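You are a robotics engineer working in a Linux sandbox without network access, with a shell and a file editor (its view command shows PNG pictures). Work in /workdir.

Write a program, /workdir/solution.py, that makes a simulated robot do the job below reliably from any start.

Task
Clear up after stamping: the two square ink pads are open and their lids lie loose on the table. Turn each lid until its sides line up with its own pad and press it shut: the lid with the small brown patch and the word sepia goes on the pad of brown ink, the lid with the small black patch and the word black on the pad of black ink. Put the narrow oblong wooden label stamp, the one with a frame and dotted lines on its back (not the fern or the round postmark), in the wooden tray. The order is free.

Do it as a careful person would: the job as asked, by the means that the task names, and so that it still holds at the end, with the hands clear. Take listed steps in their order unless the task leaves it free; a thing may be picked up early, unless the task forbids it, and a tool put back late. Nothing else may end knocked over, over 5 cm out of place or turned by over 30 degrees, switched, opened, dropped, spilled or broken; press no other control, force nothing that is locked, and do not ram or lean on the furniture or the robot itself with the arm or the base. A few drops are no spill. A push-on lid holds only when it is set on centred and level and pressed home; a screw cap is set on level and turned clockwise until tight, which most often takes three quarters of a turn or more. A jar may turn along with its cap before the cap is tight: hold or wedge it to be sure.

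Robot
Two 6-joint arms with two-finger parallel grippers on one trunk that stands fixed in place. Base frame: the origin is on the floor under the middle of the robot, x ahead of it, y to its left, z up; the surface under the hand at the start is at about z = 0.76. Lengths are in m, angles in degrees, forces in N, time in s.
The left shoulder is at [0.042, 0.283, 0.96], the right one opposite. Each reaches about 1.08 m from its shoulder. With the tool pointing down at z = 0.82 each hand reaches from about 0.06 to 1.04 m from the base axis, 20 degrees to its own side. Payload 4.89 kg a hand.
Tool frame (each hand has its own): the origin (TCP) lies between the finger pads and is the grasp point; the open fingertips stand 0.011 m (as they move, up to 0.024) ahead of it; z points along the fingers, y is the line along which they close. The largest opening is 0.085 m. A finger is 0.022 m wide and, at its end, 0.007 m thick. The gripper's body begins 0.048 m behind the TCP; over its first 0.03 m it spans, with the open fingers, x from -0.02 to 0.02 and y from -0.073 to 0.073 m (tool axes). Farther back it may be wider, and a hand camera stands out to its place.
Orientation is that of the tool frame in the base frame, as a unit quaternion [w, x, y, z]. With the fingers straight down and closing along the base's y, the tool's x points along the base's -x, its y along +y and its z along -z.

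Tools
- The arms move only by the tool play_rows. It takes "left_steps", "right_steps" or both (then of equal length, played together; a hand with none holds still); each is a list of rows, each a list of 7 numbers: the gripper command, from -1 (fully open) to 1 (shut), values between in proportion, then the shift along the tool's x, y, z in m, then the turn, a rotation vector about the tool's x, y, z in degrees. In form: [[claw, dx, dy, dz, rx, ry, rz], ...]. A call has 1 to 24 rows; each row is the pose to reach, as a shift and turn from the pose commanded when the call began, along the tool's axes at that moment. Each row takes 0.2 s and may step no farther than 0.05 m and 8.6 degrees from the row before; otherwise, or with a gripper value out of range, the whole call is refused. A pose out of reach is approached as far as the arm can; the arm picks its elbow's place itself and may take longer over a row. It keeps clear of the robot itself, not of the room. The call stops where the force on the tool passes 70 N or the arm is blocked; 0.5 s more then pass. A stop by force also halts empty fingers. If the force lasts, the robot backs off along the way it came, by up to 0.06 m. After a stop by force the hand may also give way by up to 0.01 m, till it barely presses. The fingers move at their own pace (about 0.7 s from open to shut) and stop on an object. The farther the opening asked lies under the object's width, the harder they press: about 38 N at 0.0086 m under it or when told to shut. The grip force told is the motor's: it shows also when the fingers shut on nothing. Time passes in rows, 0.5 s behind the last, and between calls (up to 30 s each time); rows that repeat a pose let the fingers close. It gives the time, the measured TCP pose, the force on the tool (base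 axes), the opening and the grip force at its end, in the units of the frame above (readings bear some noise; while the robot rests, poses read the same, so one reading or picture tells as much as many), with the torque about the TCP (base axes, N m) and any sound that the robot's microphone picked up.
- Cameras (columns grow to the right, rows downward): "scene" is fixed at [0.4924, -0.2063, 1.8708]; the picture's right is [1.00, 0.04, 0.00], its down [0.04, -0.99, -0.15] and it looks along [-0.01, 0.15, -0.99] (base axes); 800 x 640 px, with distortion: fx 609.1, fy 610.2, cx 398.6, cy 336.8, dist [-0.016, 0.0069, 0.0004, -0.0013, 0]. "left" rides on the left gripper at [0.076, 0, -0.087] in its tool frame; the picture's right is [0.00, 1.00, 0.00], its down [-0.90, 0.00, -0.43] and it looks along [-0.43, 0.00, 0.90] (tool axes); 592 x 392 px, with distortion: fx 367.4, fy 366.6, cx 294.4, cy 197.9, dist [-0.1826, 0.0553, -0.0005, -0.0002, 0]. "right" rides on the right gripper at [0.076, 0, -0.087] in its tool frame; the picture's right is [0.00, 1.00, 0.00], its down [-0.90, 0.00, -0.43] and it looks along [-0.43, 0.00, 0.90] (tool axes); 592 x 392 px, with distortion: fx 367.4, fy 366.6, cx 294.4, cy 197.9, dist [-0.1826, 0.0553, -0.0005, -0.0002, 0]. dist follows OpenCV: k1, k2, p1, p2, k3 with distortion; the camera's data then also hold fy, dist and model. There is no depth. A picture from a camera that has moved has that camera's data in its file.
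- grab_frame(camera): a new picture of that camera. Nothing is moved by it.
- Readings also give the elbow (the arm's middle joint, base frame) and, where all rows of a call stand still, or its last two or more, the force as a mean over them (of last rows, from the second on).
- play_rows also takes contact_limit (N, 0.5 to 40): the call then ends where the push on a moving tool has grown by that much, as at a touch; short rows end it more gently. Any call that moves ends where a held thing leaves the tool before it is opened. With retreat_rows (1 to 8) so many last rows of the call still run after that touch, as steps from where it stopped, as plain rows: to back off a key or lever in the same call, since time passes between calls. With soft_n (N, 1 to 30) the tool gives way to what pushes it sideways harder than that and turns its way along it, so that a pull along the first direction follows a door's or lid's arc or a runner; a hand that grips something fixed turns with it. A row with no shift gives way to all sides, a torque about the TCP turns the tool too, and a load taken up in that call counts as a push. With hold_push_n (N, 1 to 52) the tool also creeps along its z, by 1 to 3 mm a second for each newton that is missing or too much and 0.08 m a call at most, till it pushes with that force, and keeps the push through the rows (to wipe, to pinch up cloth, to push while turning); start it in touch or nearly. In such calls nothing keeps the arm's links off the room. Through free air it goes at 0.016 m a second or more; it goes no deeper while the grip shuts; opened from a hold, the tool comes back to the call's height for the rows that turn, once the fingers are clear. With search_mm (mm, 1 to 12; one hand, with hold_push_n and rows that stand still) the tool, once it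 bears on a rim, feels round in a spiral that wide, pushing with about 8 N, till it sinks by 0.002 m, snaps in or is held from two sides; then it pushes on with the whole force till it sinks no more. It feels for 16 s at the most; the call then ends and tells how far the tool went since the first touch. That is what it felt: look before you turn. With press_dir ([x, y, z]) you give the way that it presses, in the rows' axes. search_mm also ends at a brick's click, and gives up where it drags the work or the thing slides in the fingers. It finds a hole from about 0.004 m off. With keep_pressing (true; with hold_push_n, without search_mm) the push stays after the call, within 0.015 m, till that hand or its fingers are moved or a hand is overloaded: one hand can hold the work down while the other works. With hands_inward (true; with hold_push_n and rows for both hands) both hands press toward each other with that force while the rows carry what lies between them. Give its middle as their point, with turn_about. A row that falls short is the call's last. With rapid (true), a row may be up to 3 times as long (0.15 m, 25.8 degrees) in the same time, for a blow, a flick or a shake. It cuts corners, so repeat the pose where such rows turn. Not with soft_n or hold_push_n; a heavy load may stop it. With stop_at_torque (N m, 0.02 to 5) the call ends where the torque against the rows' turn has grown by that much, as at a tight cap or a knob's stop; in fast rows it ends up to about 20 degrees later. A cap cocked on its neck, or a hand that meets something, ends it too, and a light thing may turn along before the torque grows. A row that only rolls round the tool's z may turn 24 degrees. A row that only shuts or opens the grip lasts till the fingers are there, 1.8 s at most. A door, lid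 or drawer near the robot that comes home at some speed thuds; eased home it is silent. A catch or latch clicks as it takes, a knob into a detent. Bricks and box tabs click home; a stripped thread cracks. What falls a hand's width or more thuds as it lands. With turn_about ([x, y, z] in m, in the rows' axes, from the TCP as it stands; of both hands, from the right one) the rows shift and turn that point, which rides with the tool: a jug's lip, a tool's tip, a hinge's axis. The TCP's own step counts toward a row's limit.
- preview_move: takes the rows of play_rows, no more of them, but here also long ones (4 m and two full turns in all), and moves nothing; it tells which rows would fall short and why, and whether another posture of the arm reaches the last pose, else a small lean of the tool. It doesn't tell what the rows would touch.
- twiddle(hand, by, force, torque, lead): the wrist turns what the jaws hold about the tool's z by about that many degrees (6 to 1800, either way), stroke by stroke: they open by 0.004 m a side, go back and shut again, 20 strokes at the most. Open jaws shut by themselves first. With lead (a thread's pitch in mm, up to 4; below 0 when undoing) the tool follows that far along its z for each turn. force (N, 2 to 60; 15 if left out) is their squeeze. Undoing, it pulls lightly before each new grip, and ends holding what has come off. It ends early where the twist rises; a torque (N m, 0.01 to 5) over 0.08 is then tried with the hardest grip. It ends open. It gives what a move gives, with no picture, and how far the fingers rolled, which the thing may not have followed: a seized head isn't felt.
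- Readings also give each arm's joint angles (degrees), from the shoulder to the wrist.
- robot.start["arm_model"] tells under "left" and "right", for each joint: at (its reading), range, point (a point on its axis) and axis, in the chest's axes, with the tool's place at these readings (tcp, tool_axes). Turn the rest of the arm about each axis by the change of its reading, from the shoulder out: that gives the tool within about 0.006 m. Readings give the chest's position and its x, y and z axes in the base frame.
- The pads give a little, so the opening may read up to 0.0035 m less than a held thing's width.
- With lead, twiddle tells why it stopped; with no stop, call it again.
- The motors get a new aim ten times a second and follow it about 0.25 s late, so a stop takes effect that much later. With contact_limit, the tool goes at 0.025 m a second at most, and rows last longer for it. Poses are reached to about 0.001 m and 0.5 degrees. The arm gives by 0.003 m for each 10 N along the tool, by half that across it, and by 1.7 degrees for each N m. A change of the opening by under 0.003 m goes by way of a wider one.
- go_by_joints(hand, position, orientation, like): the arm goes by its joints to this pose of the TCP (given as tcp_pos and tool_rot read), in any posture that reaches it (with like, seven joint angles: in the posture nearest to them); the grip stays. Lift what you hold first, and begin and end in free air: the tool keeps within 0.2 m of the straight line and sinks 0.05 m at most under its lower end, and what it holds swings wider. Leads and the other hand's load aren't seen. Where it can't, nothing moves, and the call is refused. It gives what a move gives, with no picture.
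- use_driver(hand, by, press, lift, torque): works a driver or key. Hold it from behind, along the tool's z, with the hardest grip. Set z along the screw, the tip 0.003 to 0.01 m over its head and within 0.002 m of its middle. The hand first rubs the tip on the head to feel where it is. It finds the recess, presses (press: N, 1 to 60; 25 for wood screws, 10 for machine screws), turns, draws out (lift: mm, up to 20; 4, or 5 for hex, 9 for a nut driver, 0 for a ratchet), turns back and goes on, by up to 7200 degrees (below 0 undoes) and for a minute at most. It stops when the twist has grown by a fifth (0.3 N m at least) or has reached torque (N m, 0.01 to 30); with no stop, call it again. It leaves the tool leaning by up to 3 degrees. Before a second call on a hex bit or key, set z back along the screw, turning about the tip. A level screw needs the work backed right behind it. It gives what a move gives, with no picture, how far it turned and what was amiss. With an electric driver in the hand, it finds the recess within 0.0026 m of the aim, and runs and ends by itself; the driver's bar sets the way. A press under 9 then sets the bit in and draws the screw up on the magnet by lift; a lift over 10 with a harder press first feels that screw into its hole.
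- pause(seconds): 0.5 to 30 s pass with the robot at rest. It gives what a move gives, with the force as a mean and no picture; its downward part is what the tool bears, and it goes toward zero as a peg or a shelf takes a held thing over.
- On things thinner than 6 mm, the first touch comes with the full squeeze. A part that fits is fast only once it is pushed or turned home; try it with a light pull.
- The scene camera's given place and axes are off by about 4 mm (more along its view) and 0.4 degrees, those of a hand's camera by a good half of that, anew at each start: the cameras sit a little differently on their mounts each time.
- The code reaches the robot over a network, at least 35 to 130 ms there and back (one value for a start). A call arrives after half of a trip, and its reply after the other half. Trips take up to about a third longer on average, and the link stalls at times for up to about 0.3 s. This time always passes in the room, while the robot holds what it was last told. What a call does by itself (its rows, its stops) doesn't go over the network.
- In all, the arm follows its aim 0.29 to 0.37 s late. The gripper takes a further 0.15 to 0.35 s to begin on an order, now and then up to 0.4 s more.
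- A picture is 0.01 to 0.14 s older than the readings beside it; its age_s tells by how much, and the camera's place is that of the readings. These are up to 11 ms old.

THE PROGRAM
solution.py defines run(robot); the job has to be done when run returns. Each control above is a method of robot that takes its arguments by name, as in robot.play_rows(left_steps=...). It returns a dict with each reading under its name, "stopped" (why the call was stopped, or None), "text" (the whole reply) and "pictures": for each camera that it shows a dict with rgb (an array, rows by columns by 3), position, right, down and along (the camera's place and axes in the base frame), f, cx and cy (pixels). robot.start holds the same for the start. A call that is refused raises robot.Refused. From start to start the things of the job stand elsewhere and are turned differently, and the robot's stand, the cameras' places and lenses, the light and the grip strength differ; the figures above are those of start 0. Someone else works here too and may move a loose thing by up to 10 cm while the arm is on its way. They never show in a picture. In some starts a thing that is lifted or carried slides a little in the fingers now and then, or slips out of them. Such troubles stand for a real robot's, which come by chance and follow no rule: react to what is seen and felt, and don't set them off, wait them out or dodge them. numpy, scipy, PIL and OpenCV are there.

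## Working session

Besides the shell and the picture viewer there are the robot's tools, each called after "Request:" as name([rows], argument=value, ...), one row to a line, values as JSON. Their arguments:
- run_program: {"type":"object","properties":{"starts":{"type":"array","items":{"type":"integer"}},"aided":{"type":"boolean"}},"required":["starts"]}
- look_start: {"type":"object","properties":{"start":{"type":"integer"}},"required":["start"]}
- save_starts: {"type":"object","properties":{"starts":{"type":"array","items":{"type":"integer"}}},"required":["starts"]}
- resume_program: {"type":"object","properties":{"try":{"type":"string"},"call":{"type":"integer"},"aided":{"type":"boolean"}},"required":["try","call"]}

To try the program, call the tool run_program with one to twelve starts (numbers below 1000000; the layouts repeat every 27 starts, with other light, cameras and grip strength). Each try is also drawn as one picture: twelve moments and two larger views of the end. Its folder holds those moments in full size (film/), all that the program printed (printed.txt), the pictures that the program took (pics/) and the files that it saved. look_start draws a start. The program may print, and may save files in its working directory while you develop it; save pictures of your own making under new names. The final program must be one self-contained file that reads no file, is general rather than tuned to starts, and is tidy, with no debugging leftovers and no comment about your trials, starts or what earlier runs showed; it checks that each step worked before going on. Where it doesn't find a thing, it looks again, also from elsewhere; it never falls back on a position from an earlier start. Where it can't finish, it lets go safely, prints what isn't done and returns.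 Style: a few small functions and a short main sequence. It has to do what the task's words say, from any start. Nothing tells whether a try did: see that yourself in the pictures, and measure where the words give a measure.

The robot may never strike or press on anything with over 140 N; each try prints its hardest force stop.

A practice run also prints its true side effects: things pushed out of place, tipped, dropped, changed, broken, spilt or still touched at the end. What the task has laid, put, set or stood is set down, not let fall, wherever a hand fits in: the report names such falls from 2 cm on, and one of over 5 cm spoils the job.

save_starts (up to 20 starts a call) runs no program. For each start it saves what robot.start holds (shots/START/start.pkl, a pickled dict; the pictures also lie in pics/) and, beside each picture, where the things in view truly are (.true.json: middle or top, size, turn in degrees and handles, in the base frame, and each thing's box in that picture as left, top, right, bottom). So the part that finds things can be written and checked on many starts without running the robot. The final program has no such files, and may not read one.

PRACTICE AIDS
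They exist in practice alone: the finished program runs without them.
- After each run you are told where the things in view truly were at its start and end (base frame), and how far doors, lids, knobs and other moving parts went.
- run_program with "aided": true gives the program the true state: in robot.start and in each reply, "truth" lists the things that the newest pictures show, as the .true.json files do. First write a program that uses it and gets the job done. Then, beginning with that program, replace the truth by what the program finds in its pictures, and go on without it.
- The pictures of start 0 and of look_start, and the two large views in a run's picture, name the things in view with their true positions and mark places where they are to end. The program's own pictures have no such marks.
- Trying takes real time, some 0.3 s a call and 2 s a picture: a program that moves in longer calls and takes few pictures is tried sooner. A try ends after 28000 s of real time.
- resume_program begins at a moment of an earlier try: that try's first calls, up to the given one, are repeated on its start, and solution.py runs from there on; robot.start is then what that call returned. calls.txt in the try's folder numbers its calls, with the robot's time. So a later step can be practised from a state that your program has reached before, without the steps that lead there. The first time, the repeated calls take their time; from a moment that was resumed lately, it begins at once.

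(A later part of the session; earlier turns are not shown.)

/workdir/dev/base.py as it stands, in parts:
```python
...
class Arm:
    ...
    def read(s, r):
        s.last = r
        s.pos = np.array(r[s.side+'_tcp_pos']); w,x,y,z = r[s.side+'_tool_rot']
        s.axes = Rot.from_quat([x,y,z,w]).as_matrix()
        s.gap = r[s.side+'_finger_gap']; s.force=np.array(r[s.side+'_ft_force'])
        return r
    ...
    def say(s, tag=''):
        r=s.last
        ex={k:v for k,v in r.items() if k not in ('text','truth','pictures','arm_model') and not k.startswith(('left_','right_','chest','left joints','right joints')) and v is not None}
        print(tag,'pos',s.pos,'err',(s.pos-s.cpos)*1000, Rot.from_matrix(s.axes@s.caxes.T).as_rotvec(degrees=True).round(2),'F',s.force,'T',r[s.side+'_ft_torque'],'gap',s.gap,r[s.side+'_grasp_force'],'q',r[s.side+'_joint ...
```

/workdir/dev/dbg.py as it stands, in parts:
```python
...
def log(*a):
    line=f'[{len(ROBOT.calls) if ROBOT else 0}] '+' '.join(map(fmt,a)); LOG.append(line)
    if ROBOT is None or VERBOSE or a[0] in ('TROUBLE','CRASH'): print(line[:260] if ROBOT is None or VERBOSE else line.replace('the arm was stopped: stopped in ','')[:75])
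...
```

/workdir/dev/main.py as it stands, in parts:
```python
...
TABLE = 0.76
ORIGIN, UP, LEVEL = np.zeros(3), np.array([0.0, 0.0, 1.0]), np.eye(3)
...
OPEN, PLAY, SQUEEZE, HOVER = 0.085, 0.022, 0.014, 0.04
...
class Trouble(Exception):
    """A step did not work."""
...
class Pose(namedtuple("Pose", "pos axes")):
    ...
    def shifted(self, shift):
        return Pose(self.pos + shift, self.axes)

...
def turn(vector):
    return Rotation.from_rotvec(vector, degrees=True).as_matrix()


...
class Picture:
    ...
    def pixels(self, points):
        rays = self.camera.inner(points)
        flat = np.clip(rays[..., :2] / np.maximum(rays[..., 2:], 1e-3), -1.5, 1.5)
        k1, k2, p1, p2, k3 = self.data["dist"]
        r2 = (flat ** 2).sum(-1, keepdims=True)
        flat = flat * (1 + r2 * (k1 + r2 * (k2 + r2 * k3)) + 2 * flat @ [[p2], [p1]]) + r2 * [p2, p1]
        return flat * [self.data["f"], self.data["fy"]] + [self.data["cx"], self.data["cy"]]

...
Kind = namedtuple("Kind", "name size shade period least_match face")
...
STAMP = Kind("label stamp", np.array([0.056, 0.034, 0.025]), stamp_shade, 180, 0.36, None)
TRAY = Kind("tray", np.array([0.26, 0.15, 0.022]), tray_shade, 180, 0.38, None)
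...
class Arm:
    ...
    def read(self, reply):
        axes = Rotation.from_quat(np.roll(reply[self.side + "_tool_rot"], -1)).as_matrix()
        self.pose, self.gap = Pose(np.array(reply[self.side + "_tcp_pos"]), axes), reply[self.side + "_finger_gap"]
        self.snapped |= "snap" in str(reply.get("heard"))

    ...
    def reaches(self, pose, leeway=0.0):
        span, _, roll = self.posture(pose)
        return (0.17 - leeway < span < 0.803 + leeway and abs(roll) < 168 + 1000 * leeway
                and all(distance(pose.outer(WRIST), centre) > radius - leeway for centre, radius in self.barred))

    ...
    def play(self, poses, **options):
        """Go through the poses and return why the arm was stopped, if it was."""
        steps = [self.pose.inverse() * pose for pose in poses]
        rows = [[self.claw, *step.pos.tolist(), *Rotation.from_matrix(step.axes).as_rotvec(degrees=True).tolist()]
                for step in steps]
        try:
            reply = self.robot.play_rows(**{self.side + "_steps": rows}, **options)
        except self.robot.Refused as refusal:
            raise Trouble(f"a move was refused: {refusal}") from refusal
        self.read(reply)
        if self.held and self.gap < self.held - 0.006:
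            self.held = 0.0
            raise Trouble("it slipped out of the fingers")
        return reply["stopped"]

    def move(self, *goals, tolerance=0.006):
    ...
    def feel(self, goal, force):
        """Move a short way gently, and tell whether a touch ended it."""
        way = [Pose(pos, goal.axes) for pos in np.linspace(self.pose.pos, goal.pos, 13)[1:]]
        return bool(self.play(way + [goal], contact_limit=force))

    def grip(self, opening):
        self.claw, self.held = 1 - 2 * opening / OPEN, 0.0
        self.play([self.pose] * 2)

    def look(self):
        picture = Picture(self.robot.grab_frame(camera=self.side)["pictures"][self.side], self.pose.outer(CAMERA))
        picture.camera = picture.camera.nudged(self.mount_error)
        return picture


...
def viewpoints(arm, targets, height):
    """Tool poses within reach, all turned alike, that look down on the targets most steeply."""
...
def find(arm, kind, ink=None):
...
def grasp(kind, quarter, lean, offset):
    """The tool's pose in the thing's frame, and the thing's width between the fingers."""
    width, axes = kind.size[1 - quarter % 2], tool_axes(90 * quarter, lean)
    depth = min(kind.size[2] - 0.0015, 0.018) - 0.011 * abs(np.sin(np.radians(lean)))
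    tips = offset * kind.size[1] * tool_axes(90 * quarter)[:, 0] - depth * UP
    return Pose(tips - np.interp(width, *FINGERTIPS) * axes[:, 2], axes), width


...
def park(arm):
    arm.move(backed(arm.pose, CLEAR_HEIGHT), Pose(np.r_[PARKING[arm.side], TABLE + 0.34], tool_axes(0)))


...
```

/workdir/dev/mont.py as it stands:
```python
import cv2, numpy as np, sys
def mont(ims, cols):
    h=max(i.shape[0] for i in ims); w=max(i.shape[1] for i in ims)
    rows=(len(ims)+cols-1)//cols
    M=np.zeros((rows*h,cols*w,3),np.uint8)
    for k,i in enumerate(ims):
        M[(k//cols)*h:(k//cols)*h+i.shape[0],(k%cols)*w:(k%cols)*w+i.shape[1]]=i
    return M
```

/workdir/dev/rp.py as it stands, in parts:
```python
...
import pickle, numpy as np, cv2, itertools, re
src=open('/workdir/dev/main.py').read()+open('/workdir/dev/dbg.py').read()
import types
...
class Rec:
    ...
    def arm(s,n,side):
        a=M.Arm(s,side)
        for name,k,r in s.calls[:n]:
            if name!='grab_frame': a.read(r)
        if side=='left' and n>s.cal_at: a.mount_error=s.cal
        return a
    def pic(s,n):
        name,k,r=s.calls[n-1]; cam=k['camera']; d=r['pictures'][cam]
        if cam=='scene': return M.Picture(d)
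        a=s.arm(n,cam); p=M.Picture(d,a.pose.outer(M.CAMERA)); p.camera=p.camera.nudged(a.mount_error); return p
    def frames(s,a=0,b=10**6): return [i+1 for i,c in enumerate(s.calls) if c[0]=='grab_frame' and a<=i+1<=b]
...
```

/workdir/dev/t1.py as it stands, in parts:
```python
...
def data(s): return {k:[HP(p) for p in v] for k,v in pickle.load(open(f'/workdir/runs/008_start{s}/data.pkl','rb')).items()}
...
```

Request:
run_program(starts=[76,77,83,85,88,90,92,94,97,99,105,107])

```text
start 76: the program ran to its end; ended at 1104 s after 479 calls; force stops 0; side effects: label stamp tipped; picture: runs/016_start76/film.png
truly, at the start (base frame, m): label rubber stamp middle [0.4, -0.078, 0.772], turned -82.0 degrees; paper tray top [0.343, -0.449, 0.764], turned -92.0 degrees; ink pad middle [0.84, 0.166, 0.769], turned -121.0 degrees; ink pad middle [0.834, 0.034, 0.769], turned -179.0 degrees; heat tool power key middle [0.598, -0.33, 0.805], slid to -0.0 (shut 0.0, open 0.002); heat tool middle [0.606, -0.33, 0.782], turned 180.0 degrees; music paper slip middle [0.535, -0.14, 0.763]; ink pad lid middle [0.51, 0.15, 0.768], turned -55.0 degrees; dotted paper strip middle [0.619, 0.291, 0.763]; mug middle [0.55, -0.51, 0.807], turned 110.0 degrees; catalogue page middle [0.691, 0.299, 0.763]; scoring stylus middle [0.626, 0.081, 0.767], turned -167.0 degrees; pen cap middle [0.616, -0.06, 0.768], turned 87.0 degrees; felt pen middle [0.552, -0.056, 0.77], turned 87.0 degrees; mechanical pencil middle [0.599, -0.045, 0.768], turned -5.0 degrees; glue stopper pin middle [0.737, 0.133, 0.771], turned -102.0 degrees
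truly, at the end (base frame, m): label rubber stamp middle [0.42, -0.152, 0.777], turned -121.0 degrees; paper tray top [0.343, -0.449, 0.764], turned -92.0 degrees; ink pad middle [0.84, 0.164, 0.769], turned -121.0 degrees; ink pad middle [0.834, 0.034, 0.769], turned -179.0 degrees; mug middle [0.55, -0.51, 0.807], turned 110.0 degrees; heat tool power key middle [0.598, -0.33, 0.805], slid to -0.0 (shut 0.0, open 0.002); wooden tray middle [0.343, -0.449, 0.771], turned -92.0 degrees; floral pocket blank middle [0.55, 0.635, 0.762]; heat tool middle [0.606, -0.33, 0.782], turned 180.0 degrees; lever tag punch middle [0.545, 0.78, 0.788], turned -90.0 degrees; kraft tag middle [0.69, 0.625, 0.763]; music paper slip middle [0.535, -0.14, 0.763]
truly, parts that move: heat tool power key slides from 0 (shut) to 2 (open) mm: -0 at the start, -0 to -0 on the way, -0 at the end
[47] TROUBLE it slipped out of the fingers
[74] TROUBLE the label stamp was not found
[101] TROUBLE the label stamp was not found
[128] TROUBLE the label stamp was not found
[155] TROUBLE the label stamp was not found
[182] TROUBLE the label stamp was not found
[209] TROUBLE the label stamp was not found
[237] TROUBLE the label stamp was not found
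[264] TROUBLE the label stamp was not found
[291] TROUBLE the label stamp was not found
Not done: putting the label stamp in the tray (the label stamp was not found).
[347] TROUBLE row 1 (left hand): the held thing left the tool; the commande
[424] TROUBLE it slipped out of the fingers

start 77: the program ran to its end; ended at 397 s after 224 calls; force stops 0; side effects: none; picture: runs/016_start77/film.png
truly, at the start (base frame, m): label rubber stamp middle [0.355, 0.001, 0.772], turned 2.0 degrees; paper tray top [0.362, -0.343, 0.764], turned 18.0 degrees; ink pad middle [0.919, 0.168, 0.769], turned -92.0 degrees; ink pad middle [0.893, 0.046, 0.769], turned 121.0 degrees; heat tool power key middle [0.648, -0.33, 0.805], slid to -0.0 (shut 0.0, open 0.002); heat tool middle [0.656, -0.33, 0.782], turned 180.0 degrees; dotted paper strip middle [0.669, 0.291, 0.763]; music paper slip middle [0.585, -0.14, 0.763]; ink pad lid middle [0.56, 0.15, 0.768], turned -55.0 degrees; felt pen middle [0.602, -0.056, 0.77], turned 87.0 degrees; catalogue page middle [0.741, 0.299, 0.763]; pen cap middle [0.666, -0.06, 0.768], turned 87.0 degrees; mechanical pencil middle [0.649, -0.045, 0.768], turned -5.0 degrees; ink pad lid middle [0.4, 0.12, 0.766], turned -125.0 degrees; scoring stylus middle [0.676, 0.081, 0.767], turned -167.0 degrees; wooden tray middle [0.362, -0.343, 0.771], turned 18.0 degrees
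truly, at the end (base frame, m): label rubber stamp middle [0.365, -0.339, 0.776], turned 18.0 degrees; paper tray top [0.362, -0.343, 0.764], turned 18.0 degrees; ink pad middle [0.919, 0.167, 0.769], turned -92.0 degrees; ink pad middle [0.892, 0.048, 0.769], turned 121.0 degrees; mug middle [0.6, -0.51, 0.807], turned 110.0 degrees; wooden tray middle [0.362, -0.343, 0.771], turned 18.0 degrees; heat tool power key middle [0.648, -0.33, 0.805], slid to -0.0 (shut 0.0, open 0.002); floral pocket blank middle [0.6, 0.635, 0.762]; heat tool middle [0.656, -0.33, 0.782], turned 180.0 degrees
truly, parts that move: heat tool power key slides from 0 (shut) to 2 (open) mm: -0 at the start, -0 to -0 on the way, -0 at the end
[33] TROUBLE the label stamp has been moved

start 83: the program ran to its end; ended at 333 s after 181 calls; force stops 0; side effects: none; picture: runs/016_start83/film.png
truly, at the start (base frame, m): label rubber stamp middle [0.352, -0.026, 0.772], turned -71.0 degrees; paper tray top [0.333, -0.478, 0.764], turned 17.0 degrees; ink pad middle [0.851, 0.14, 0.769], turned -8.0 degrees; ink pad middle [0.823, 0.032, 0.769], turned -177.0 degrees; dotted paper strip middle [0.619, 0.291, 0.763]; catalogue page middle [0.691, 0.299, 0.763]; heat tool power key middle [0.598, -0.33, 0.805], slid to -0.0 (shut 0.0, open 0.002); music paper slip middle [0.535, -0.14, 0.763]; heat tool middle [0.606, -0.33, 0.782], turned 180.0 degrees; glue stopper pin middle [0.737, 0.133, 0.771], turned -102.0 degrees; ink pad lid middle [0.51, 0.15, 0.768], turned -55.0 degrees; felt pen middle [0.552, -0.056, 0.77], turned 87.0 degrees; kraft trade card middle [0.854, 0.267, 0.763]; scoring stylus middle [0.626, 0.081, 0.767], turned -167.0 degrees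; pen cap middle [0.616, -0.06, 0.768], turned 87.0 degrees; mechanical pencil middle [0.599, -0.045, 0.768], turned -5.0 degrees
truly, at the end (base frame, m): label rubber stamp middle [0.331, -0.479, 0.776], turned 108.0 degrees; paper tray top [0.333, -0.478, 0.764], turned 17.0 degrees; ink pad middle [0.852, 0.14, 0.769], turned -8.0 degrees; ink pad middle [0.823, 0.032, 0.769], turned -177.0 degrees; mug middle [0.55, -0.51, 0.807], turned 110.0 degrees; heat tool power key middle [0.598, -0.33, 0.805], slid to -0.0 (shut 0.0, open 0.002); punch lever middle [0.519, 0.78, 0.834], turned to -0.0 degrees (shut 0.0, open 17.0); wooden tray middle [0.333, -0.478, 0.771], turned 17.0 degrees; floral pocket blank middle [0.55, 0.635, 0.762]; heat tool middle [0.606, -0.33, 0.782], turned 180.0 degrees; lever tag punch middle [0.545, 0.78, 0.788], turned -90.0 degrees; kraft tag middle [0.69, 0.625, 0.763]; music paper slip middle [0.535, -0.14, 0.763]
truly, parts that move: heat tool power key slides from 0 (shut) to 2 (open) mm: -0 at the start, -0 to -0 on the way, -0 at the end; punch lever turns from 0 (shut) to 17 (open) degrees: -0 at the start, -0 to -0 on the way, -0 at the end

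start 85: the program ran to its end; ended at 324 s after 177 calls; force stops 0; side effects: none; picture: runs/016_start85/film.png
truly, at the start (base frame, m): label rubber stamp middle [0.344, -0.106, 0.772], turned -136.0 degrees; paper tray top [0.326, -0.465, 0.764], turned -55.0 degrees; ink pad middle [0.854, 0.166, 0.769], turned -114.0 degrees; ink pad middle [0.867, 0.045, 0.769], turned 32.0 degrees; heat tool power key middle [0.598, -0.33, 0.805], slid to -0.0 (shut 0.0, open 0.002); dotted paper strip middle [0.619, 0.291, 0.763]; heat tool middle [0.606, -0.33, 0.782], turned 180.0 degrees; catalogue page middle [0.691, 0.299, 0.763]; music paper slip middle [0.535, -0.14, 0.763]; ink pad lid middle [0.51, 0.15, 0.768], turned -55.0 degrees; glue stopper pin middle [0.737, 0.133, 0.771], turned -102.0 degrees; scoring stylus middle [0.626, 0.081, 0.767], turned -167.0 degrees; mug middle [0.55, -0.51, 0.807], turned 110.0 degrees; felt pen middle [0.552, -0.056, 0.77], turned 87.0 degrees; pen cap middle [0.616, -0.06, 0.768], turned 87.0 degrees; mechanical pencil middle [0.599, -0.045, 0.768], turned -5.0 degrees
truly, at the end (base frame, m): label rubber stamp middle [0.328, -0.463, 0.776], turned -144.0 degrees; paper tray top [0.326, -0.465, 0.764], turned -55.0 degrees; ink pad middle [0.855, 0.166, 0.769], turned -114.0 degrees; ink pad middle [0.869, 0.044, 0.769], turned 32.0 degrees; mug middle [0.55, -0.51, 0.807], turned 110.0 degrees; heat tool power key middle [0.598, -0.33, 0.805], slid to -0.0 (shut 0.0, open 0.002); punch lever middle [0.519, 0.78, 0.834], turned to -0.0 degrees (shut 0.0, open 17.0); wooden tray middle [0.326, -0.465, 0.771], turned -55.0 degrees; floral pocket blank middle [0.55, 0.635, 0.762]; heat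 tool middle [0.606, -0.33, 0.782], turned 180.0 degrees; lever tag punch middle [0.545, 0.78, 0.788], turned -90.0 degrees; kraft tag middle [0.69, 0.625, 0.763]; music paper slip middle [0.535, -0.14, 0.763]
truly, parts that move: heat tool power key slides from 0 (shut) to 2 (open) mm: -0 at the start, -0 to -0 on the way, -0 at the end; punch lever turns from 0 (shut) to 17 (open) degrees: -0 at the start, -0 to -0 on the way, -0 at the end

start 88: the program ran to its end; ended at 313 s after 176 calls; force stops 0; side effects: none; picture: runs/016_start88/film.png
truly, at the start (base frame, m): label rubber stamp middle [0.341, 0.068, 0.772], turned 7.0 degrees; paper tray top [0.366, -0.296, 0.764], turned -105.0 degrees; ink pad middle [0.912, 0.188, 0.769], turned -173.0 degrees; ink pad middle [0.898, 0.088, 0.769], turned -85.0 degrees; ink pad lid middle [0.56, 0.2, 0.768], turned -55.0 degrees; music paper slip middle [0.585, -0.09, 0.763]; heat tool power key middle [0.648, -0.28, 0.805], slid to -0.0 (shut 0.0, open 0.002); dotted paper strip middle [0.669, 0.341, 0.763]; felt pen middle [0.602, -0.006, 0.77], turned 87.0 degrees; heat tool middle [0.656, -0.28, 0.782], turned 180.0 degrees; scoring stylus middle [0.676, 0.131, 0.767], turned -167.0 degrees; mechanical pencil middle [0.649, 0.005, 0.768], turned -5.0 degrees; pen cap middle [0.666, -0.01, 0.768], turned 87.0 degrees; catalogue page middle [0.741, 0.349, 0.763]; ink pad lid middle [0.4, 0.17, 0.766], turned -125.0 degrees; bone folder middle [0.614, 0.065, 0.765], turned -155.0 degrees
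truly, at the end (base frame, m): label rubber stamp middle [0.364, -0.293, 0.776], turned 165.0 degrees; paper tray top [0.366, -0.296, 0.764], turned -105.0 degrees; ink pad middle [0.913, 0.187, 0.769], turned -173.0 degrees; ink pad middle [0.898, 0.088, 0.769], turned -85.0 degrees; mug middle [0.6, -0.46, 0.807], turned 110.0 degrees; wooden tray middle [0.366, -0.296, 0.771], turned -105.0 degrees; heat tool power key middle [0.648, -0.28, 0.805], slid to -0.0 (shut 0.0, open 0.002); floral pocket blank middle [0.6, 0.685, 0.762]; heat tool middle [0.656, -0.28, 0.782], turned 180.0 degrees
truly, parts that move: heat tool power key slides from 0 (shut) to 2 (open) mm: -0 at the start, -0 to -0 on the way, -0 at the end

start 90: the program ran to its end; ended at 316 s after 175 calls; force stops 0; side effects: none; picture: runs/016_start90/film.png
truly, at the start (base frame, m): label rubber stamp middle [0.256, -0.082, 0.772], turned -174.0 degrees; paper tray top [0.374, -0.306, 0.764], turned 146.0 degrees; ink pad middle [0.88, 0.216, 0.769], turned 92.0 degrees; ink pad middle [0.898, 0.088, 0.769], turned -85.0 degrees; ink pad lid middle [0.56, 0.2, 0.768], turned -55.0 degrees; dotted paper strip middle [0.669, 0.341, 0.763]; heat tool power key middle [0.648, -0.28, 0.805], slid to -0.0 (shut 0.0, open 0.002); ink pad lid middle [0.4, 0.17, 0.766], turned -125.0 degrees; catalogue page middle [0.741, 0.349, 0.763]; heat tool middle [0.656, -0.28, 0.782], turned 180.0 degrees; music paper slip middle [0.585, -0.09, 0.763]; wooden tray middle [0.374, -0.306, 0.771], turned 146.0 degrees; scoring stylus middle [0.676, 0.131, 0.767], turned -167.0 degrees; felt pen middle [0.602, -0.006, 0.77], turned 87.0 degrees; mug middle [0.6, -0.46, 0.807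], turned 110.0 degrees; bone folder middle [0.614, 0.065, 0.765], turned -155.0 degrees
truly, at the end (base frame, m): label rubber stamp middle [0.375, -0.307, 0.776], turned -34.0 degrees; paper tray top [0.374, -0.306, 0.764], turned 146.0 degrees; ink pad middle [0.88, 0.216, 0.769], turned 92.0 degrees; ink pad middle [0.898, 0.088, 0.769], turned -85.0 degrees; mug middle [0.6, -0.46, 0.807], turned 110.0 degrees; wooden tray middle [0.374, -0.306, 0.771], turned 146.0 degrees; heat tool power key middle [0.648, -0.28, 0.805], slid to -0.0 (shut 0.0, open 0.002); punch lever middle [0.569, 0.83, 0.834], turned to -0.0 degrees (shut 0.0, open 17.0); floral pocket blank middle [0.6, 0.685, 0.762]; heat tool middle [0.656, -0.28, 0.782], turned 180.0 degrees
truly, parts that move: heat tool power key slides from 0 (shut) to 2 (open) mm: -0 at the start, -0 to -0 on the way, -0 at the end; punch lever turns from 0 (shut) to 17 (open) degrees: -0 at the start, -0 to -0 on the way, -0 at the end

start 92: the program ran to its end; ended at 330 s after 179 calls; force stops 0; side effects: none; picture: runs/016_start92/film.png
truly, at the start (base frame, m): label rubber stamp middle [0.251, 0.02, 0.772], turned 26.0 degrees; paper tray top [0.379, -0.324, 0.765], turned 4.0 degrees; ink pad middle [0.846, 0.121, 0.769], turned -4.0 degrees; ink pad middle [0.844, 0.006, 0.769], turned 101.0 degrees; heat tool power key middle [0.598, -0.38, 0.805], slid to -0.0 (shut 0.0, open 0.002); music paper slip middle [0.535, -0.19, 0.763]; heat tool middle [0.606, -0.38, 0.782], turned 180.0 degrees; felt pen middle [0.552, -0.106, 0.77], turned 87.0 degrees; dotted paper strip middle [0.619, 0.241, 0.763]; pen cap middle [0.616, -0.11, 0.768], turned 87.0 degrees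; catalogue page middle [0.691, 0.249, 0.763]; wooden tray middle [0.379, -0.324, 0.772], turned 4.0 degrees; mechanical pencil middle [0.598, -0.095, 0.768], turned -5.0 degrees; bone folder middle [0.564, -0.035, 0.765], turned -155.0 degrees; clear ballpoint pen middle [0.723, -0.098, 0.766], turned 15.0 degrees; rose patterned paper middle [0.741, -0.132, 0.763]
truly, at the end (base frame, m): label rubber stamp middle [0.383, -0.376, 0.778], turned 3.0 degrees; paper tray top [0.379, -0.324, 0.765], turned 4.0 degrees; ink pad middle [0.846, 0.121, 0.769], turned -4.0 degrees; ink pad middle [0.844, 0.005, 0.769], turned 101.0 degrees; punch lever middle [0.519, 0.73, 0.834], turned to -0.0 degrees (shut 0.0, open 17.0); heat tool power key middle [0.598, -0.38, 0.805], slid to -0.0 (shut 0.0, open 0.002); mug middle [0.55, -0.56, 0.807], turned 110.0 degrees; wooden tray middle [0.379, -0.324, 0.772], turned 4.0 degrees; heat tool middle [0.606, -0.38, 0.782], turned 180.0 degrees; floral pocket blank middle [0.55, 0.585, 0.762]; lever tag punch middle [0.545, 0.73, 0.788], turned -90.0 degrees; music paper slip middle [0.535, -0.19, 0.763]; kraft tag middle [0.69, 0.575, 0.763]
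truly, parts that move: heat tool power key slides from 0 (shut) to 2 (open) mm: -0 at the start, -0 to -0 on the way, -0 at the end; punch lever turns from 0 (shut) to 17 (open) degrees: -0 at the start, -0 to -0 on the way, -0 at the end

start 94: the program ran to its end; ended at 330 s after 176 calls; force stops 0; side effects: none; picture: runs/016_start94/film.png
truly, at the start (base frame, m): label rubber stamp middle [0.289, 0.047, 0.772], turned 77.0 degrees; paper tray top [0.358, -0.229, 0.765], turned 80.0 degrees; ink pad middle [0.879, 0.103, 0.769], turned 156.0 degrees; ink pad middle [0.898, -0.012, 0.769], turned -85.0 degrees; dotted paper strip middle [0.669, 0.241, 0.763]; ink pad lid middle [0.56, 0.1, 0.768], turned -55.0 degrees; music paper slip middle [0.585, -0.19, 0.763]; felt pen middle [0.602, -0.106, 0.77], turned 87.0 degrees; pen cap middle [0.666, -0.11, 0.768], turned 87.0 degrees; catalogue page middle [0.741, 0.249, 0.763]; mechanical pencil middle [0.648, -0.095, 0.768], turned -5.0 degrees; heat tool power key middle [0.648, -0.38, 0.805], slid to -0.0 (shut 0.0, open 0.002); bone folder middle [0.614, -0.035, 0.765], turned -155.0 degrees; heat tool middle [0.656, -0.38, 0.782], turned 180.0 degrees; glue bottle middle [0.8, -0.043, 0.845], turned -90.0 degrees; ink pad lid middle [0.4, 0.07, 0.766], turned -125.0 degrees
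truly, at the end (base frame, m): label rubber stamp middle [0.362, -0.229, 0.777], turned 171.0 degrees; paper tray top [0.358, -0.229, 0.765], turned 80.0 degrees; ink pad middle [0.88, 0.102, 0.769], turned 156.0 degrees; ink pad middle [0.897, -0.012, 0.769], turned -85.0 degrees; punch lever middle [0.569, 0.73, 0.834], turned to -0.0 degrees (shut 0.0, open 17.0); heat tool power key middle [0.648, -0.38, 0.805], slid to -0.0 (shut 0.0, open 0.002); mug middle [0.6, -0.56, 0.807], turned 110.0 degrees; floral pocket blank middle [0.6, 0.585, 0.762]; heat tool middle [0.656, -0.38, 0.782], turned 180.0 degrees; wooden tray middle [0.358, -0.229, 0.772], turned 80.0 degrees; lever tag punch middle [0.595, 0.73, 0.788], turned -90.0 degrees; music paper slip middle [0.585, -0.19, 0.763]
truly, parts that move: heat tool power key slides from 0 (shut) to 2 (open) mm: -0 at the start, -0 to -0 on the way, -0 at the end; punch lever turns from 0 (shut) to 17 (open) degrees: -0 at the start, -0 to -0 on the way, -0 at the end

start 97: the program ran to its end; ended at 423 s after 235 calls; force stops 0; side effects: none; picture: runs/016_start97/film.png
truly, at the start (base frame, m): label rubber stamp middle [0.332, -0.008, 0.772], turned -127.0 degrees; paper tray top [0.363, -0.186, 0.764], turned 99.0 degrees; ink pad middle [0.919, 0.218, 0.769], turned -92.0 degrees; ink pad middle [0.907, 0.104, 0.769], turned 58.0 degrees; heat tool power key middle [0.648, -0.28, 0.805], slid to -0.0 (shut 0.0, open 0.002); dotted paper strip middle [0.669, 0.341, 0.763]; heat tool middle [0.656, -0.28, 0.782], turned 180.0 degrees; catalogue page middle [0.741, 0.349, 0.763]; music paper slip middle [0.585, -0.09, 0.763]; ink pad lid middle [0.56, 0.2, 0.768],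 turned -55.0 degrees; pen cap middle [0.666, -0.01, 0.768], turned 87.0 degrees; felt pen middle [0.602, -0.006, 0.77], turned 87.0 degrees; mechanical pencil middle [0.649, 0.005, 0.768], turned -5.0 degrees; rose patterned paper middle [0.791, -0.032, 0.763]; scoring stylus middle [0.676, 0.131, 0.767], turned -167.0 degrees; clear ballpoint pen middle [0.773, 0.002, 0.766], turned 15.0 degrees
truly, at the end (base frame, m): label rubber stamp middle [0.365, -0.187, 0.776], turned 99.0 degrees; paper tray top [0.363, -0.186, 0.764], turned 99.0 degrees; ink pad middle [0.919, 0.215, 0.769], turned -92.0 degrees; ink pad middle [0.907, 0.105, 0.769], turned 58.0 degrees; mug middle [0.6, -0.46, 0.807], turned 110.0 degrees; heat tool power key middle [0.648, -0.28, 0.805], slid to -0.0 (shut 0.0, open 0.002); punch lever middle [0.569, 0.83, 0.834], turned to -0.0 degrees (shut 0.0, open 17.0); floral pocket blank middle [0.6, 0.685, 0.762]; heat tool middle [0.656, -0.28, 0.782], turned 180.0 degrees; wooden tray middle [0.363, -0.186, 0.771], turned 99.0 degrees
truly, parts that move: heat tool power key slides from 0 (shut) to 2 (open) mm: -0 at the start, -0 to -0 on the way, -0 at the end; punch lever turns from 0 (shut) to 17 (open) degrees: -0 at the start, -0 to -0 on the way, -0 at the end
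[29] TROUBLE the label stamp has been moved
[181] TROUBLE it slipped out of the fingers

start 99: the program ran to its end; ended at 428 s after 241 calls; force stops 0; side effects: none; picture: runs/016_start99/film.png
truly, at the start (base frame, m): label rubber stamp middle [0.217, 0.121, 0.772], turned 95.0 degrees; paper tray top [0.373, -0.375, 0.764], turned 10.0 degrees; ink pad middle [0.829, 0.104, 0.769], turned 62.0 degrees; ink pad middle [0.884, -0.004, 0.769], turned 178.0 degrees; dotted paper strip middle [0.619, 0.241, 0.763]; catalogue page middle [0.691, 0.249, 0.763]; ink pad lid middle [0.51, 0.1, 0.768], turned -55.0 degrees; felt pen middle [0.552, -0.106, 0.77], turned 87.0 degrees; music paper slip middle [0.535, -0.19, 0.763]; mechanical pencil middle [0.598, -0.095, 0.768], turned -5.0 degrees; pen cap middle [0.616, -0.11, 0.768], turned 87.0 degrees; bone folder middle [0.564, -0.035, 0.765], turned -155.0 degrees; glue stopper pin middle [0.737, 0.083, 0.771], turned -102.0 degrees; scoring stylus middle [0.626, 0.031, 0.767], turned -167.0 degrees; kraft trade card middle [0.854, 0.217, 0.763]; heat tool power key middle [0.598, -0.38, 0.805], slid to -0.0 (shut 0.0, open 0.002)
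truly, at the end (base frame, m): label rubber stamp middle [0.373, -0.373, 0.776], turned -81.0 degrees; paper tray top [0.373, -0.375, 0.764], turned 10.0 degrees; ink pad middle [0.829, 0.104, 0.769], turned 62.0 degrees; ink pad middle [0.885, -0.006, 0.769], turned 178.0 degrees; punch lever middle [0.519, 0.73, 0.834], turned to -0.0 degrees (shut 0.0, open 17.0); heat tool power key middle [0.598, -0.38, 0.805], slid to -0.0 (shut 0.0, open 0.002); wooden tray middle [0.373, -0.375, 0.771], turned 10.0 degrees; mug middle [0.55, -0.56, 0.807], turned 110.0 degrees; heat tool middle [0.606, -0.38, 0.782], turned 180.0 degrees; floral pocket blank middle [0.55, 0.585, 0.762]; lever tag punch middle [0.545, 0.73, 0.788], turned -90.0 degrees; music paper slip middle [0.535, -0.19, 0.763]; kraft tag middle [0.69, 0.575, 0.763]
truly, parts that move: heat tool power key slides from 0 (shut) to 2 (open) mm: -0 at the start, -0 to -0 on the way, -0 at the end; punch lever turns from 0 (shut) to 17 (open) degrees: -0 at the start, -0 to -0 on the way, -0 at the end
[181] TROUBLE the pad has been moved

start 105: the program ran to its end; ended at 370 s after 205 calls; force stops 0; side effects: none; picture: runs/016_start105/film.png
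truly, at the start (base frame, m): label rubber stamp middle [0.244, 0.162, 0.772], turned 178.0 degrees; paper tray top [0.33, -0.166, 0.764], turned 26.0 degrees; ink pad middle [0.845, 0.169, 0.769], turned 24.0 degrees; ink pad middle [0.84, 0.049, 0.769], turned 103.0 degrees; music paper slip middle [0.535, -0.14, 0.763]; felt pen middle [0.552, -0.056, 0.77], turned 87.0 degrees; heat tool power key middle [0.598, -0.33, 0.805], slid to -0.0 (shut 0.0, open 0.002); pen cap middle [0.616, -0.06, 0.768], turned 87.0 degrees; mechanical pencil middle [0.599, -0.045, 0.768], turned -5.0 degrees; heat tool middle [0.606, -0.33, 0.782], turned 180.0 degrees; bone folder middle [0.564, 0.015, 0.765], turned -155.0 degrees; wooden tray middle [0.33, -0.166, 0.771], turned 26.0 degrees; clear ballpoint pen middle [0.723, -0.048, 0.766], turned 15.0 degrees; rose patterned paper middle [0.741, -0.082, 0.763]; dotted paper strip middle [0.619, 0.291, 0.763]; glue bottle middle [0.75, 0.007, 0.845], turned -90.0 degrees
truly, at the end (base frame, m): label rubber stamp middle [0.332, -0.168, 0.776], turned 27.0 degrees; paper tray top [0.33, -0.166, 0.764], turned 26.0 degrees; ink pad middle [0.846, 0.168, 0.769], turned 24.0 degrees; ink pad middle [0.84, 0.048, 0.769], turned 103.0 degrees; mug middle [0.55, -0.51, 0.807], turned 110.0 degrees; heat tool power key middle [0.598, -0.33, 0.805], slid to -0.0 (shut 0.0, open 0.002); punch lever middle [0.519, 0.78, 0.834], turned to -0.0 degrees (shut 0.0, open 17.0); floral pocket blank middle [0.55, 0.635, 0.762]; heat tool middle [0.606, -0.33, 0.782], turned 180.0 degrees; lever tag punch middle [0.545, 0.78, 0.788], turned -90.0 degrees; kraft tag middle [0.69, 0.625, 0.763]; wooden tray middle [0.33, -0.166, 0.771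], turned 26.0 degrees; music paper slip middle [0.535, -0.14, 0.763]
truly, parts that move: heat tool power key slides from 0 (shut) to 2 (open) mm: -0 at the start, -0 to -0 on the way, -0 at the end; punch lever turns from 0 (shut) to 17 (open) degrees: -0 at the start, -0 to -0 on the way, -0 at the end
[33] TROUBLE the label stamp has been moved

start 107: the program ran to its end; ended at 356 s after 204 calls; force stops 0; side effects: none; picture: runs/016_start107/film.png
truly, at the start (base frame, m): label rubber stamp middle [0.386, -0.076, 0.772], turned 116.0 degrees; paper tray top [0.338, -0.325, 0.764], turned 62.0 degrees; ink pad middle [0.919, 0.218, 0.769], turned -92.0 degrees; ink pad middle [0.886, 0.11, 0.769], turned 7.0 degrees; heat tool power key middle [0.648, -0.28, 0.805], slid to -0.0 (shut 0.0, open 0.002); heat tool middle [0.656, -0.28, 0.782], turned 180.0 degrees; music paper slip middle [0.585, -0.09, 0.763]; pen cap middle [0.666, -0.01, 0.768], turned 87.0 degrees; felt pen middle [0.602, -0.006, 0.77], turned 87.0 degrees; mechanical pencil middle [0.649, 0.005, 0.768], turned -5.0 degrees; rose patterned paper middle [0.791, -0.032, 0.763]; clear ballpoint pen middle [0.773, 0.002, 0.766], turned 15.0 degrees; dotted paper strip middle [0.669, 0.341, 0.763]; glue bottle middle [0.8, 0.057, 0.845], turned -90.0 degrees; bone folder middle [0.614, 0.065, 0.765], turned -155.0 degrees; catalogue page middle [0.741, 0.349, 0.763]
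truly, at the end (base frame, m): label rubber stamp middle [0.34, -0.328, 0.776], turned 63.0 degrees; paper tray top [0.338, -0.325, 0.764], turned 62.0 degrees; ink pad middle [0.918, 0.218, 0.769], turned -92.0 degrees; ink pad middle [0.885, 0.109, 0.769], turned 7.0 degrees; mug middle [0.6, -0.46, 0.807], turned 110.0 degrees; wooden tray middle [0.338, -0.325, 0.771], turned 62.0 degrees; heat tool power key middle [0.648, -0.28, 0.805], slid to -0.0 (shut 0.0, open 0.002); floral pocket blank middle [0.6, 0.685, 0.762]; heat tool middle [0.656, -0.28, 0.782], turned 180.0 degrees
truly, parts that move: heat tool power key slides from 0 (shut) to 2 (open) mm: -0 at the start, -0 to -0 on the way, -0 at the end
[31] TROUBLE the label stamp has been moved
```

```bash
cd /workdir/dev; sh_() { grep -v -E "ink |miss inf" ../runs/$1/log.txt | awk -F'[][]' -v a=$2 -v b=$3 '$2>=a && $2<=b' | cut -c1-150 | uniq; echo; }; sh_ 016_start76 36 56; sh_ 016_start76 338 350;  sh_ 016_start99 165 182; python - <<'E'
from rp import *
R=Rec('016_start76')
for n in range(40,48):
    nm,k,r=R.calls[n-1]; side='right'
    if nm!='grab_frame': print(n,r[side+'_tcp_pos'],r[side+'_finger_gap'],r[side+'_grasp_force'],r[side+'_ft_force'],str(r['stopped'])[:60],r.get('heard'))
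fr=R.frames(47,75); print(fr)
ims=[]
for n in fr:
    p=R.pic(n); uv=p.pixels(np.array([0.42,-0.152,0.777]))
    if R.calls[n-1][1]['camera']=='right' and 50<uv[0]<540 and 50<uv[1]<340:
        u,v=uv.astype(int); im=cv2.resize(p.data['rgb'][v-50:v+50,u-50:u+50,::-1],None,fx=4,fy=4,interpolation=cv2.INTER_CUBIC); cv2.putText(im,str(n),(5,22),0,0.8,(0,255,0),2); ims.append(im)
cv2.imwrite('m1.png',mont(ims[:8],4))
E
```

```text
[38] confirm 0.654 (0.4012 -0.0813 0.7850 | 99.0 0.0 0.0)
[41] gripped 0.034 [-0.0019  0.0007  0.0004]
[41] carry 0.855 2
[44] reply stopped in row 13 (right hand): the held thing left the tool; the comm None
[44] abandon it slipped out of the fingers
[47] TROUBLE it slipped out of the fingers
[49] match tray 0.610 (0.3388 -0.4475 0.7820 | 177.0 0.0 0.0)
[51] match label stamp 0.355 (0.2175 -0.0641 0.7850 | 0.0 0.0 0.0)
[54] match label stamp 0.360 (0.5091 0.1314 0.7850 | 36.0 0.0 0.0)
[56] match label stamp 0.530 (0.8234 0.0432 0.7850 | 0.0 0.0 0.0)
[56] match label stamp 0.378 (0.5205 0.1486 0.7850 | 126.0 0.0 0.0)
[56] match label stamp 0.368 (0.8224 0.0954 0.7850 | 90.0 0.0 0.0)
[56] match label stamp 0.347 (0.7528 0.0453 0.7850 | 0.0 0.0 0.0)

[340] fit lid (0.5102 0.1496 0.7732 | -54.9 0.0 -0.1) 96 1.000 0.027
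[343] gripped 0.074 [ 0.0003 -0.0011 -0.0001]
[343] carry 0.855 2
[346] abandon it slipped out of the fingers
[347] reply stopped in row 1 (left hand): the held thing left the tool; the comman None
[347] TROUBLE the arm was stopped: stopped in row 1 (left hand): the held thing left the tool; the commanded pose is now the measured one
[349] match lid 0.736 (0.8373 0.1671 0.7715 | 60.0 0.0 0.0)
[349] fit lid (0.8364 0.1674 0.7817 | 57.9 0.0 0.0) 96 1.000 0.061

[170] fit lid (0.8839 0.0526 0.8192 | 88.2 0.3 0.4) 96 1.000 0.016
[170] hold change (-0.0005 0.0002 -0.0002 | 0.0 0.4 -0.1)
[170] peek 0.684 (0.8840 -0.0041 0.7745 | 87.0 0.0 0.0)
[170] fit pad (0.8839 -0.0041 0.7745 | 88.5 0.0 0.0) 64 0.844 0.049
[170] abandon the pad has been moved
[170] carry 0.868 3
[177] reply stopped in row 12 (left hand): the force on the tool changed by as muc None
[177] set down [-0.0013 -0.0009 -0.    ]
[181] TROUBLE the pad has been moved

40 [0.3998, -0.0787, 0.7916] 0.0562 0.1 [0.6, 0.4, 0.0] None None
41 [0.399, -0.0786, 0.7918] 0.034 34.2 [0.4, 0.6, -0.3] None None
42 [0.3996, -0.0799, 0.8316] 0.034 33.8 [-0.6, 0.1, -0.6] None None
43 [0.3974, -0.075, 0.8539] 0.034 34.6 [-0.4, -0.7, -0.9] None None
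44 [0.3956, -0.1739, 0.8552] 0.0201 0.1 [-0.5, 0.2, -0.1] stopped in row 13 (right hand): the held thing left the tool None
45 [0.3943, -0.1737, 0.8952] 0.0205 0.0 [0.6, 0.1, 0.1] None None
46 [0.4038, -0.1708, 0.9905] 0.0205 0.0 [-0.3, 0.3, -0.3] None None
47 [0.4038, -0.1707, 0.9905] 0.0852 0.1 [0.3, -0.5, 0.1] None None
[49, 51, 52, 54, 56, 58, 60, 62, 64, 66, 68, 70, 72, 74]
```

View /workdir/dev/m1.png

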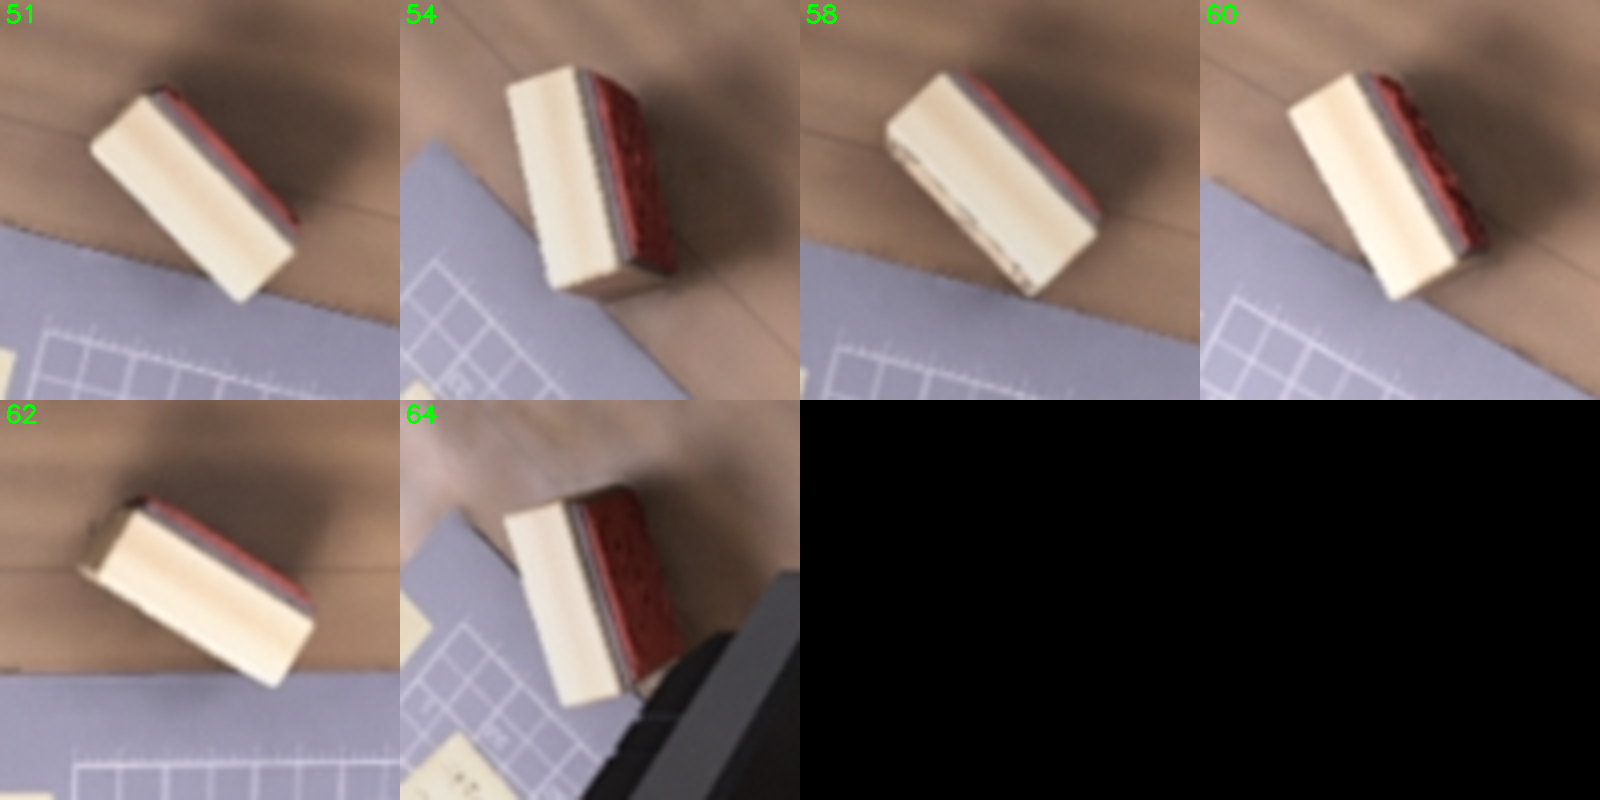

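```bash
cd /workdir/dev; cat > h1.py <<'E'

# ---- practice harness: put the stamp into other postures ----
def h_roll(arm, top, size, angle, dest=None, dz=0.0):
    """top: pose of the top face (x = roll axis, falls toward +y). Returns the new top pose and size."""
    k = Kind("x", np.array(size), None, 0, 0, None)
    best=None
    for q, lean in ((1, 35), (3, 35), (1, 35-angle), (3, 35-angle)):
        hold, width = grasp(k, q, lean, 0)
        c = top.pos - size[2] / 2 * UP
        hc = size[2]/2*np.cos(np.radians(angle)) + size[1]/2*np.sin(np.radians(angle))
        for yaw in (0,45,-45,90,-90,135,-135,180):
            ax = turn(yaw*UP) @ top.axes @ turn([-angle, 0, 0])
            c2 = np.r_[(c if dest is None else dest)[:2], TABLE + dz + hc]
            tg = Pose(c2 + ax[:, 2] * size[2] / 2, ax)
            a, b = top * hold, tg * hold
            if -b.axes[2,2] > 0.6 and b.axes[2,0]>-0.6 and all(arm.reaches(p) for p in (a, b, a.shifted(0.1*UP), b.shifted(0.1*UP))):
                best = best or (a, b, width, c2, turn(yaw*UP)@top.axes)
    a, b, width, c2, ax = best
    arm.move(a.shifted(0.12*UP)); arm.grip(width + PLAY); arm.move(a.shifted(0.03*UP)); arm.feel(a, 8); arm.grip(width - SQUEEZE)
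    print('gap', arm.gap)
    arm.move(a.shifted(0.05*UP), b.shifted(0.05*UP), b.shifted(0.02*UP)); arm.feel(b.shifted(-0.01*UP), 5); arm.grip(width + PLAY)
    arm.move(arm.pose.shifted(0.12*UP)); arm.grip(OPEN)
    return Pose(np.r_[c2[:2] + 0.004*ax[:2,1], TABLE + dz + size[1]], ax), (size[0], size[2], size[1])
def h_views(arm, at, tag):
    for d in ((0,0,0),(0.05,0.04,0)):
        arm.move(*viewpoints(arm, [np.r_[at[:2], TABLE]+d], 0.4)); arm.look()
        t=[t for t in ROBOT.calls[-1][2].get('truth',{}).get('things',[]) if 'label' in t['name']] if isinstance(ROBOT.calls[-1][2].get('truth'),dict) else [t for t in ROBOT.calls[-1][2].get('truth',[]) if 'label' in t['name']]
        log('view', tag, [(x['centre'],x['yaw'],x['tilt']) for x in t])
E
cat > h1run.py <<'E'
def _run(robot):
    left, arm = Arm(robot, "left"), Arm(robot, "right")
    park(left)
    tray = find(arm, TRAY); top = find(arm, STAMP); size = tuple(STAMP.size); home = top.pos
    for dest, dz in ((home, 0), (tray.pos, 0.004)):
        for tag in ('side', 'back', 'side2', 'up'):
            top, size = h_roll(arm, top, size, 72, dest, dz); h_views(arm, top.pos, tag)
        top = find(arm, STAMP).shifted(dz*UP)
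        t2, s2 = h_roll(arm, top*Pose(ORIGIN, turn(90*UP)), (0.034, 0.056, 0.025), 82, dest, dz); h_views(arm, t2.pos, 'end')
        h_roll(arm, t2*Pose(ORIGIN, turn(180*UP)), s2, 65, dest, dz); h_views(arm, t2.pos, 'up')
        top = find(arm, STAMP).shifted(dz*UP)
E
python - <<'E'
s=open('/workdir/dev/main.py').read()
def rep(a,b):
    global s
    assert s.count(a)==1,a
    s=s.replace(a,b)
rep('''        if self.held and self.gap < self.held - 0.006:
            self.held = 0.0
            raise Trouble("it slipped out of the fingers")
        return reply["stopped"]
''','''        lost = "left the tool" in str(reply["stopped"])
        if self.held and (lost or self.gap < self.held - 0.006):
            self.held = 0.0
            raise Trouble("it slipped out of the fingers")
        return None if lost else reply["stopped"]
''')
open('/workdir/dev/main.py','w').write(s)
E
cat main.py dbg.py h1.py h1run.py > ../solution.py
```

```text
(no output)
```

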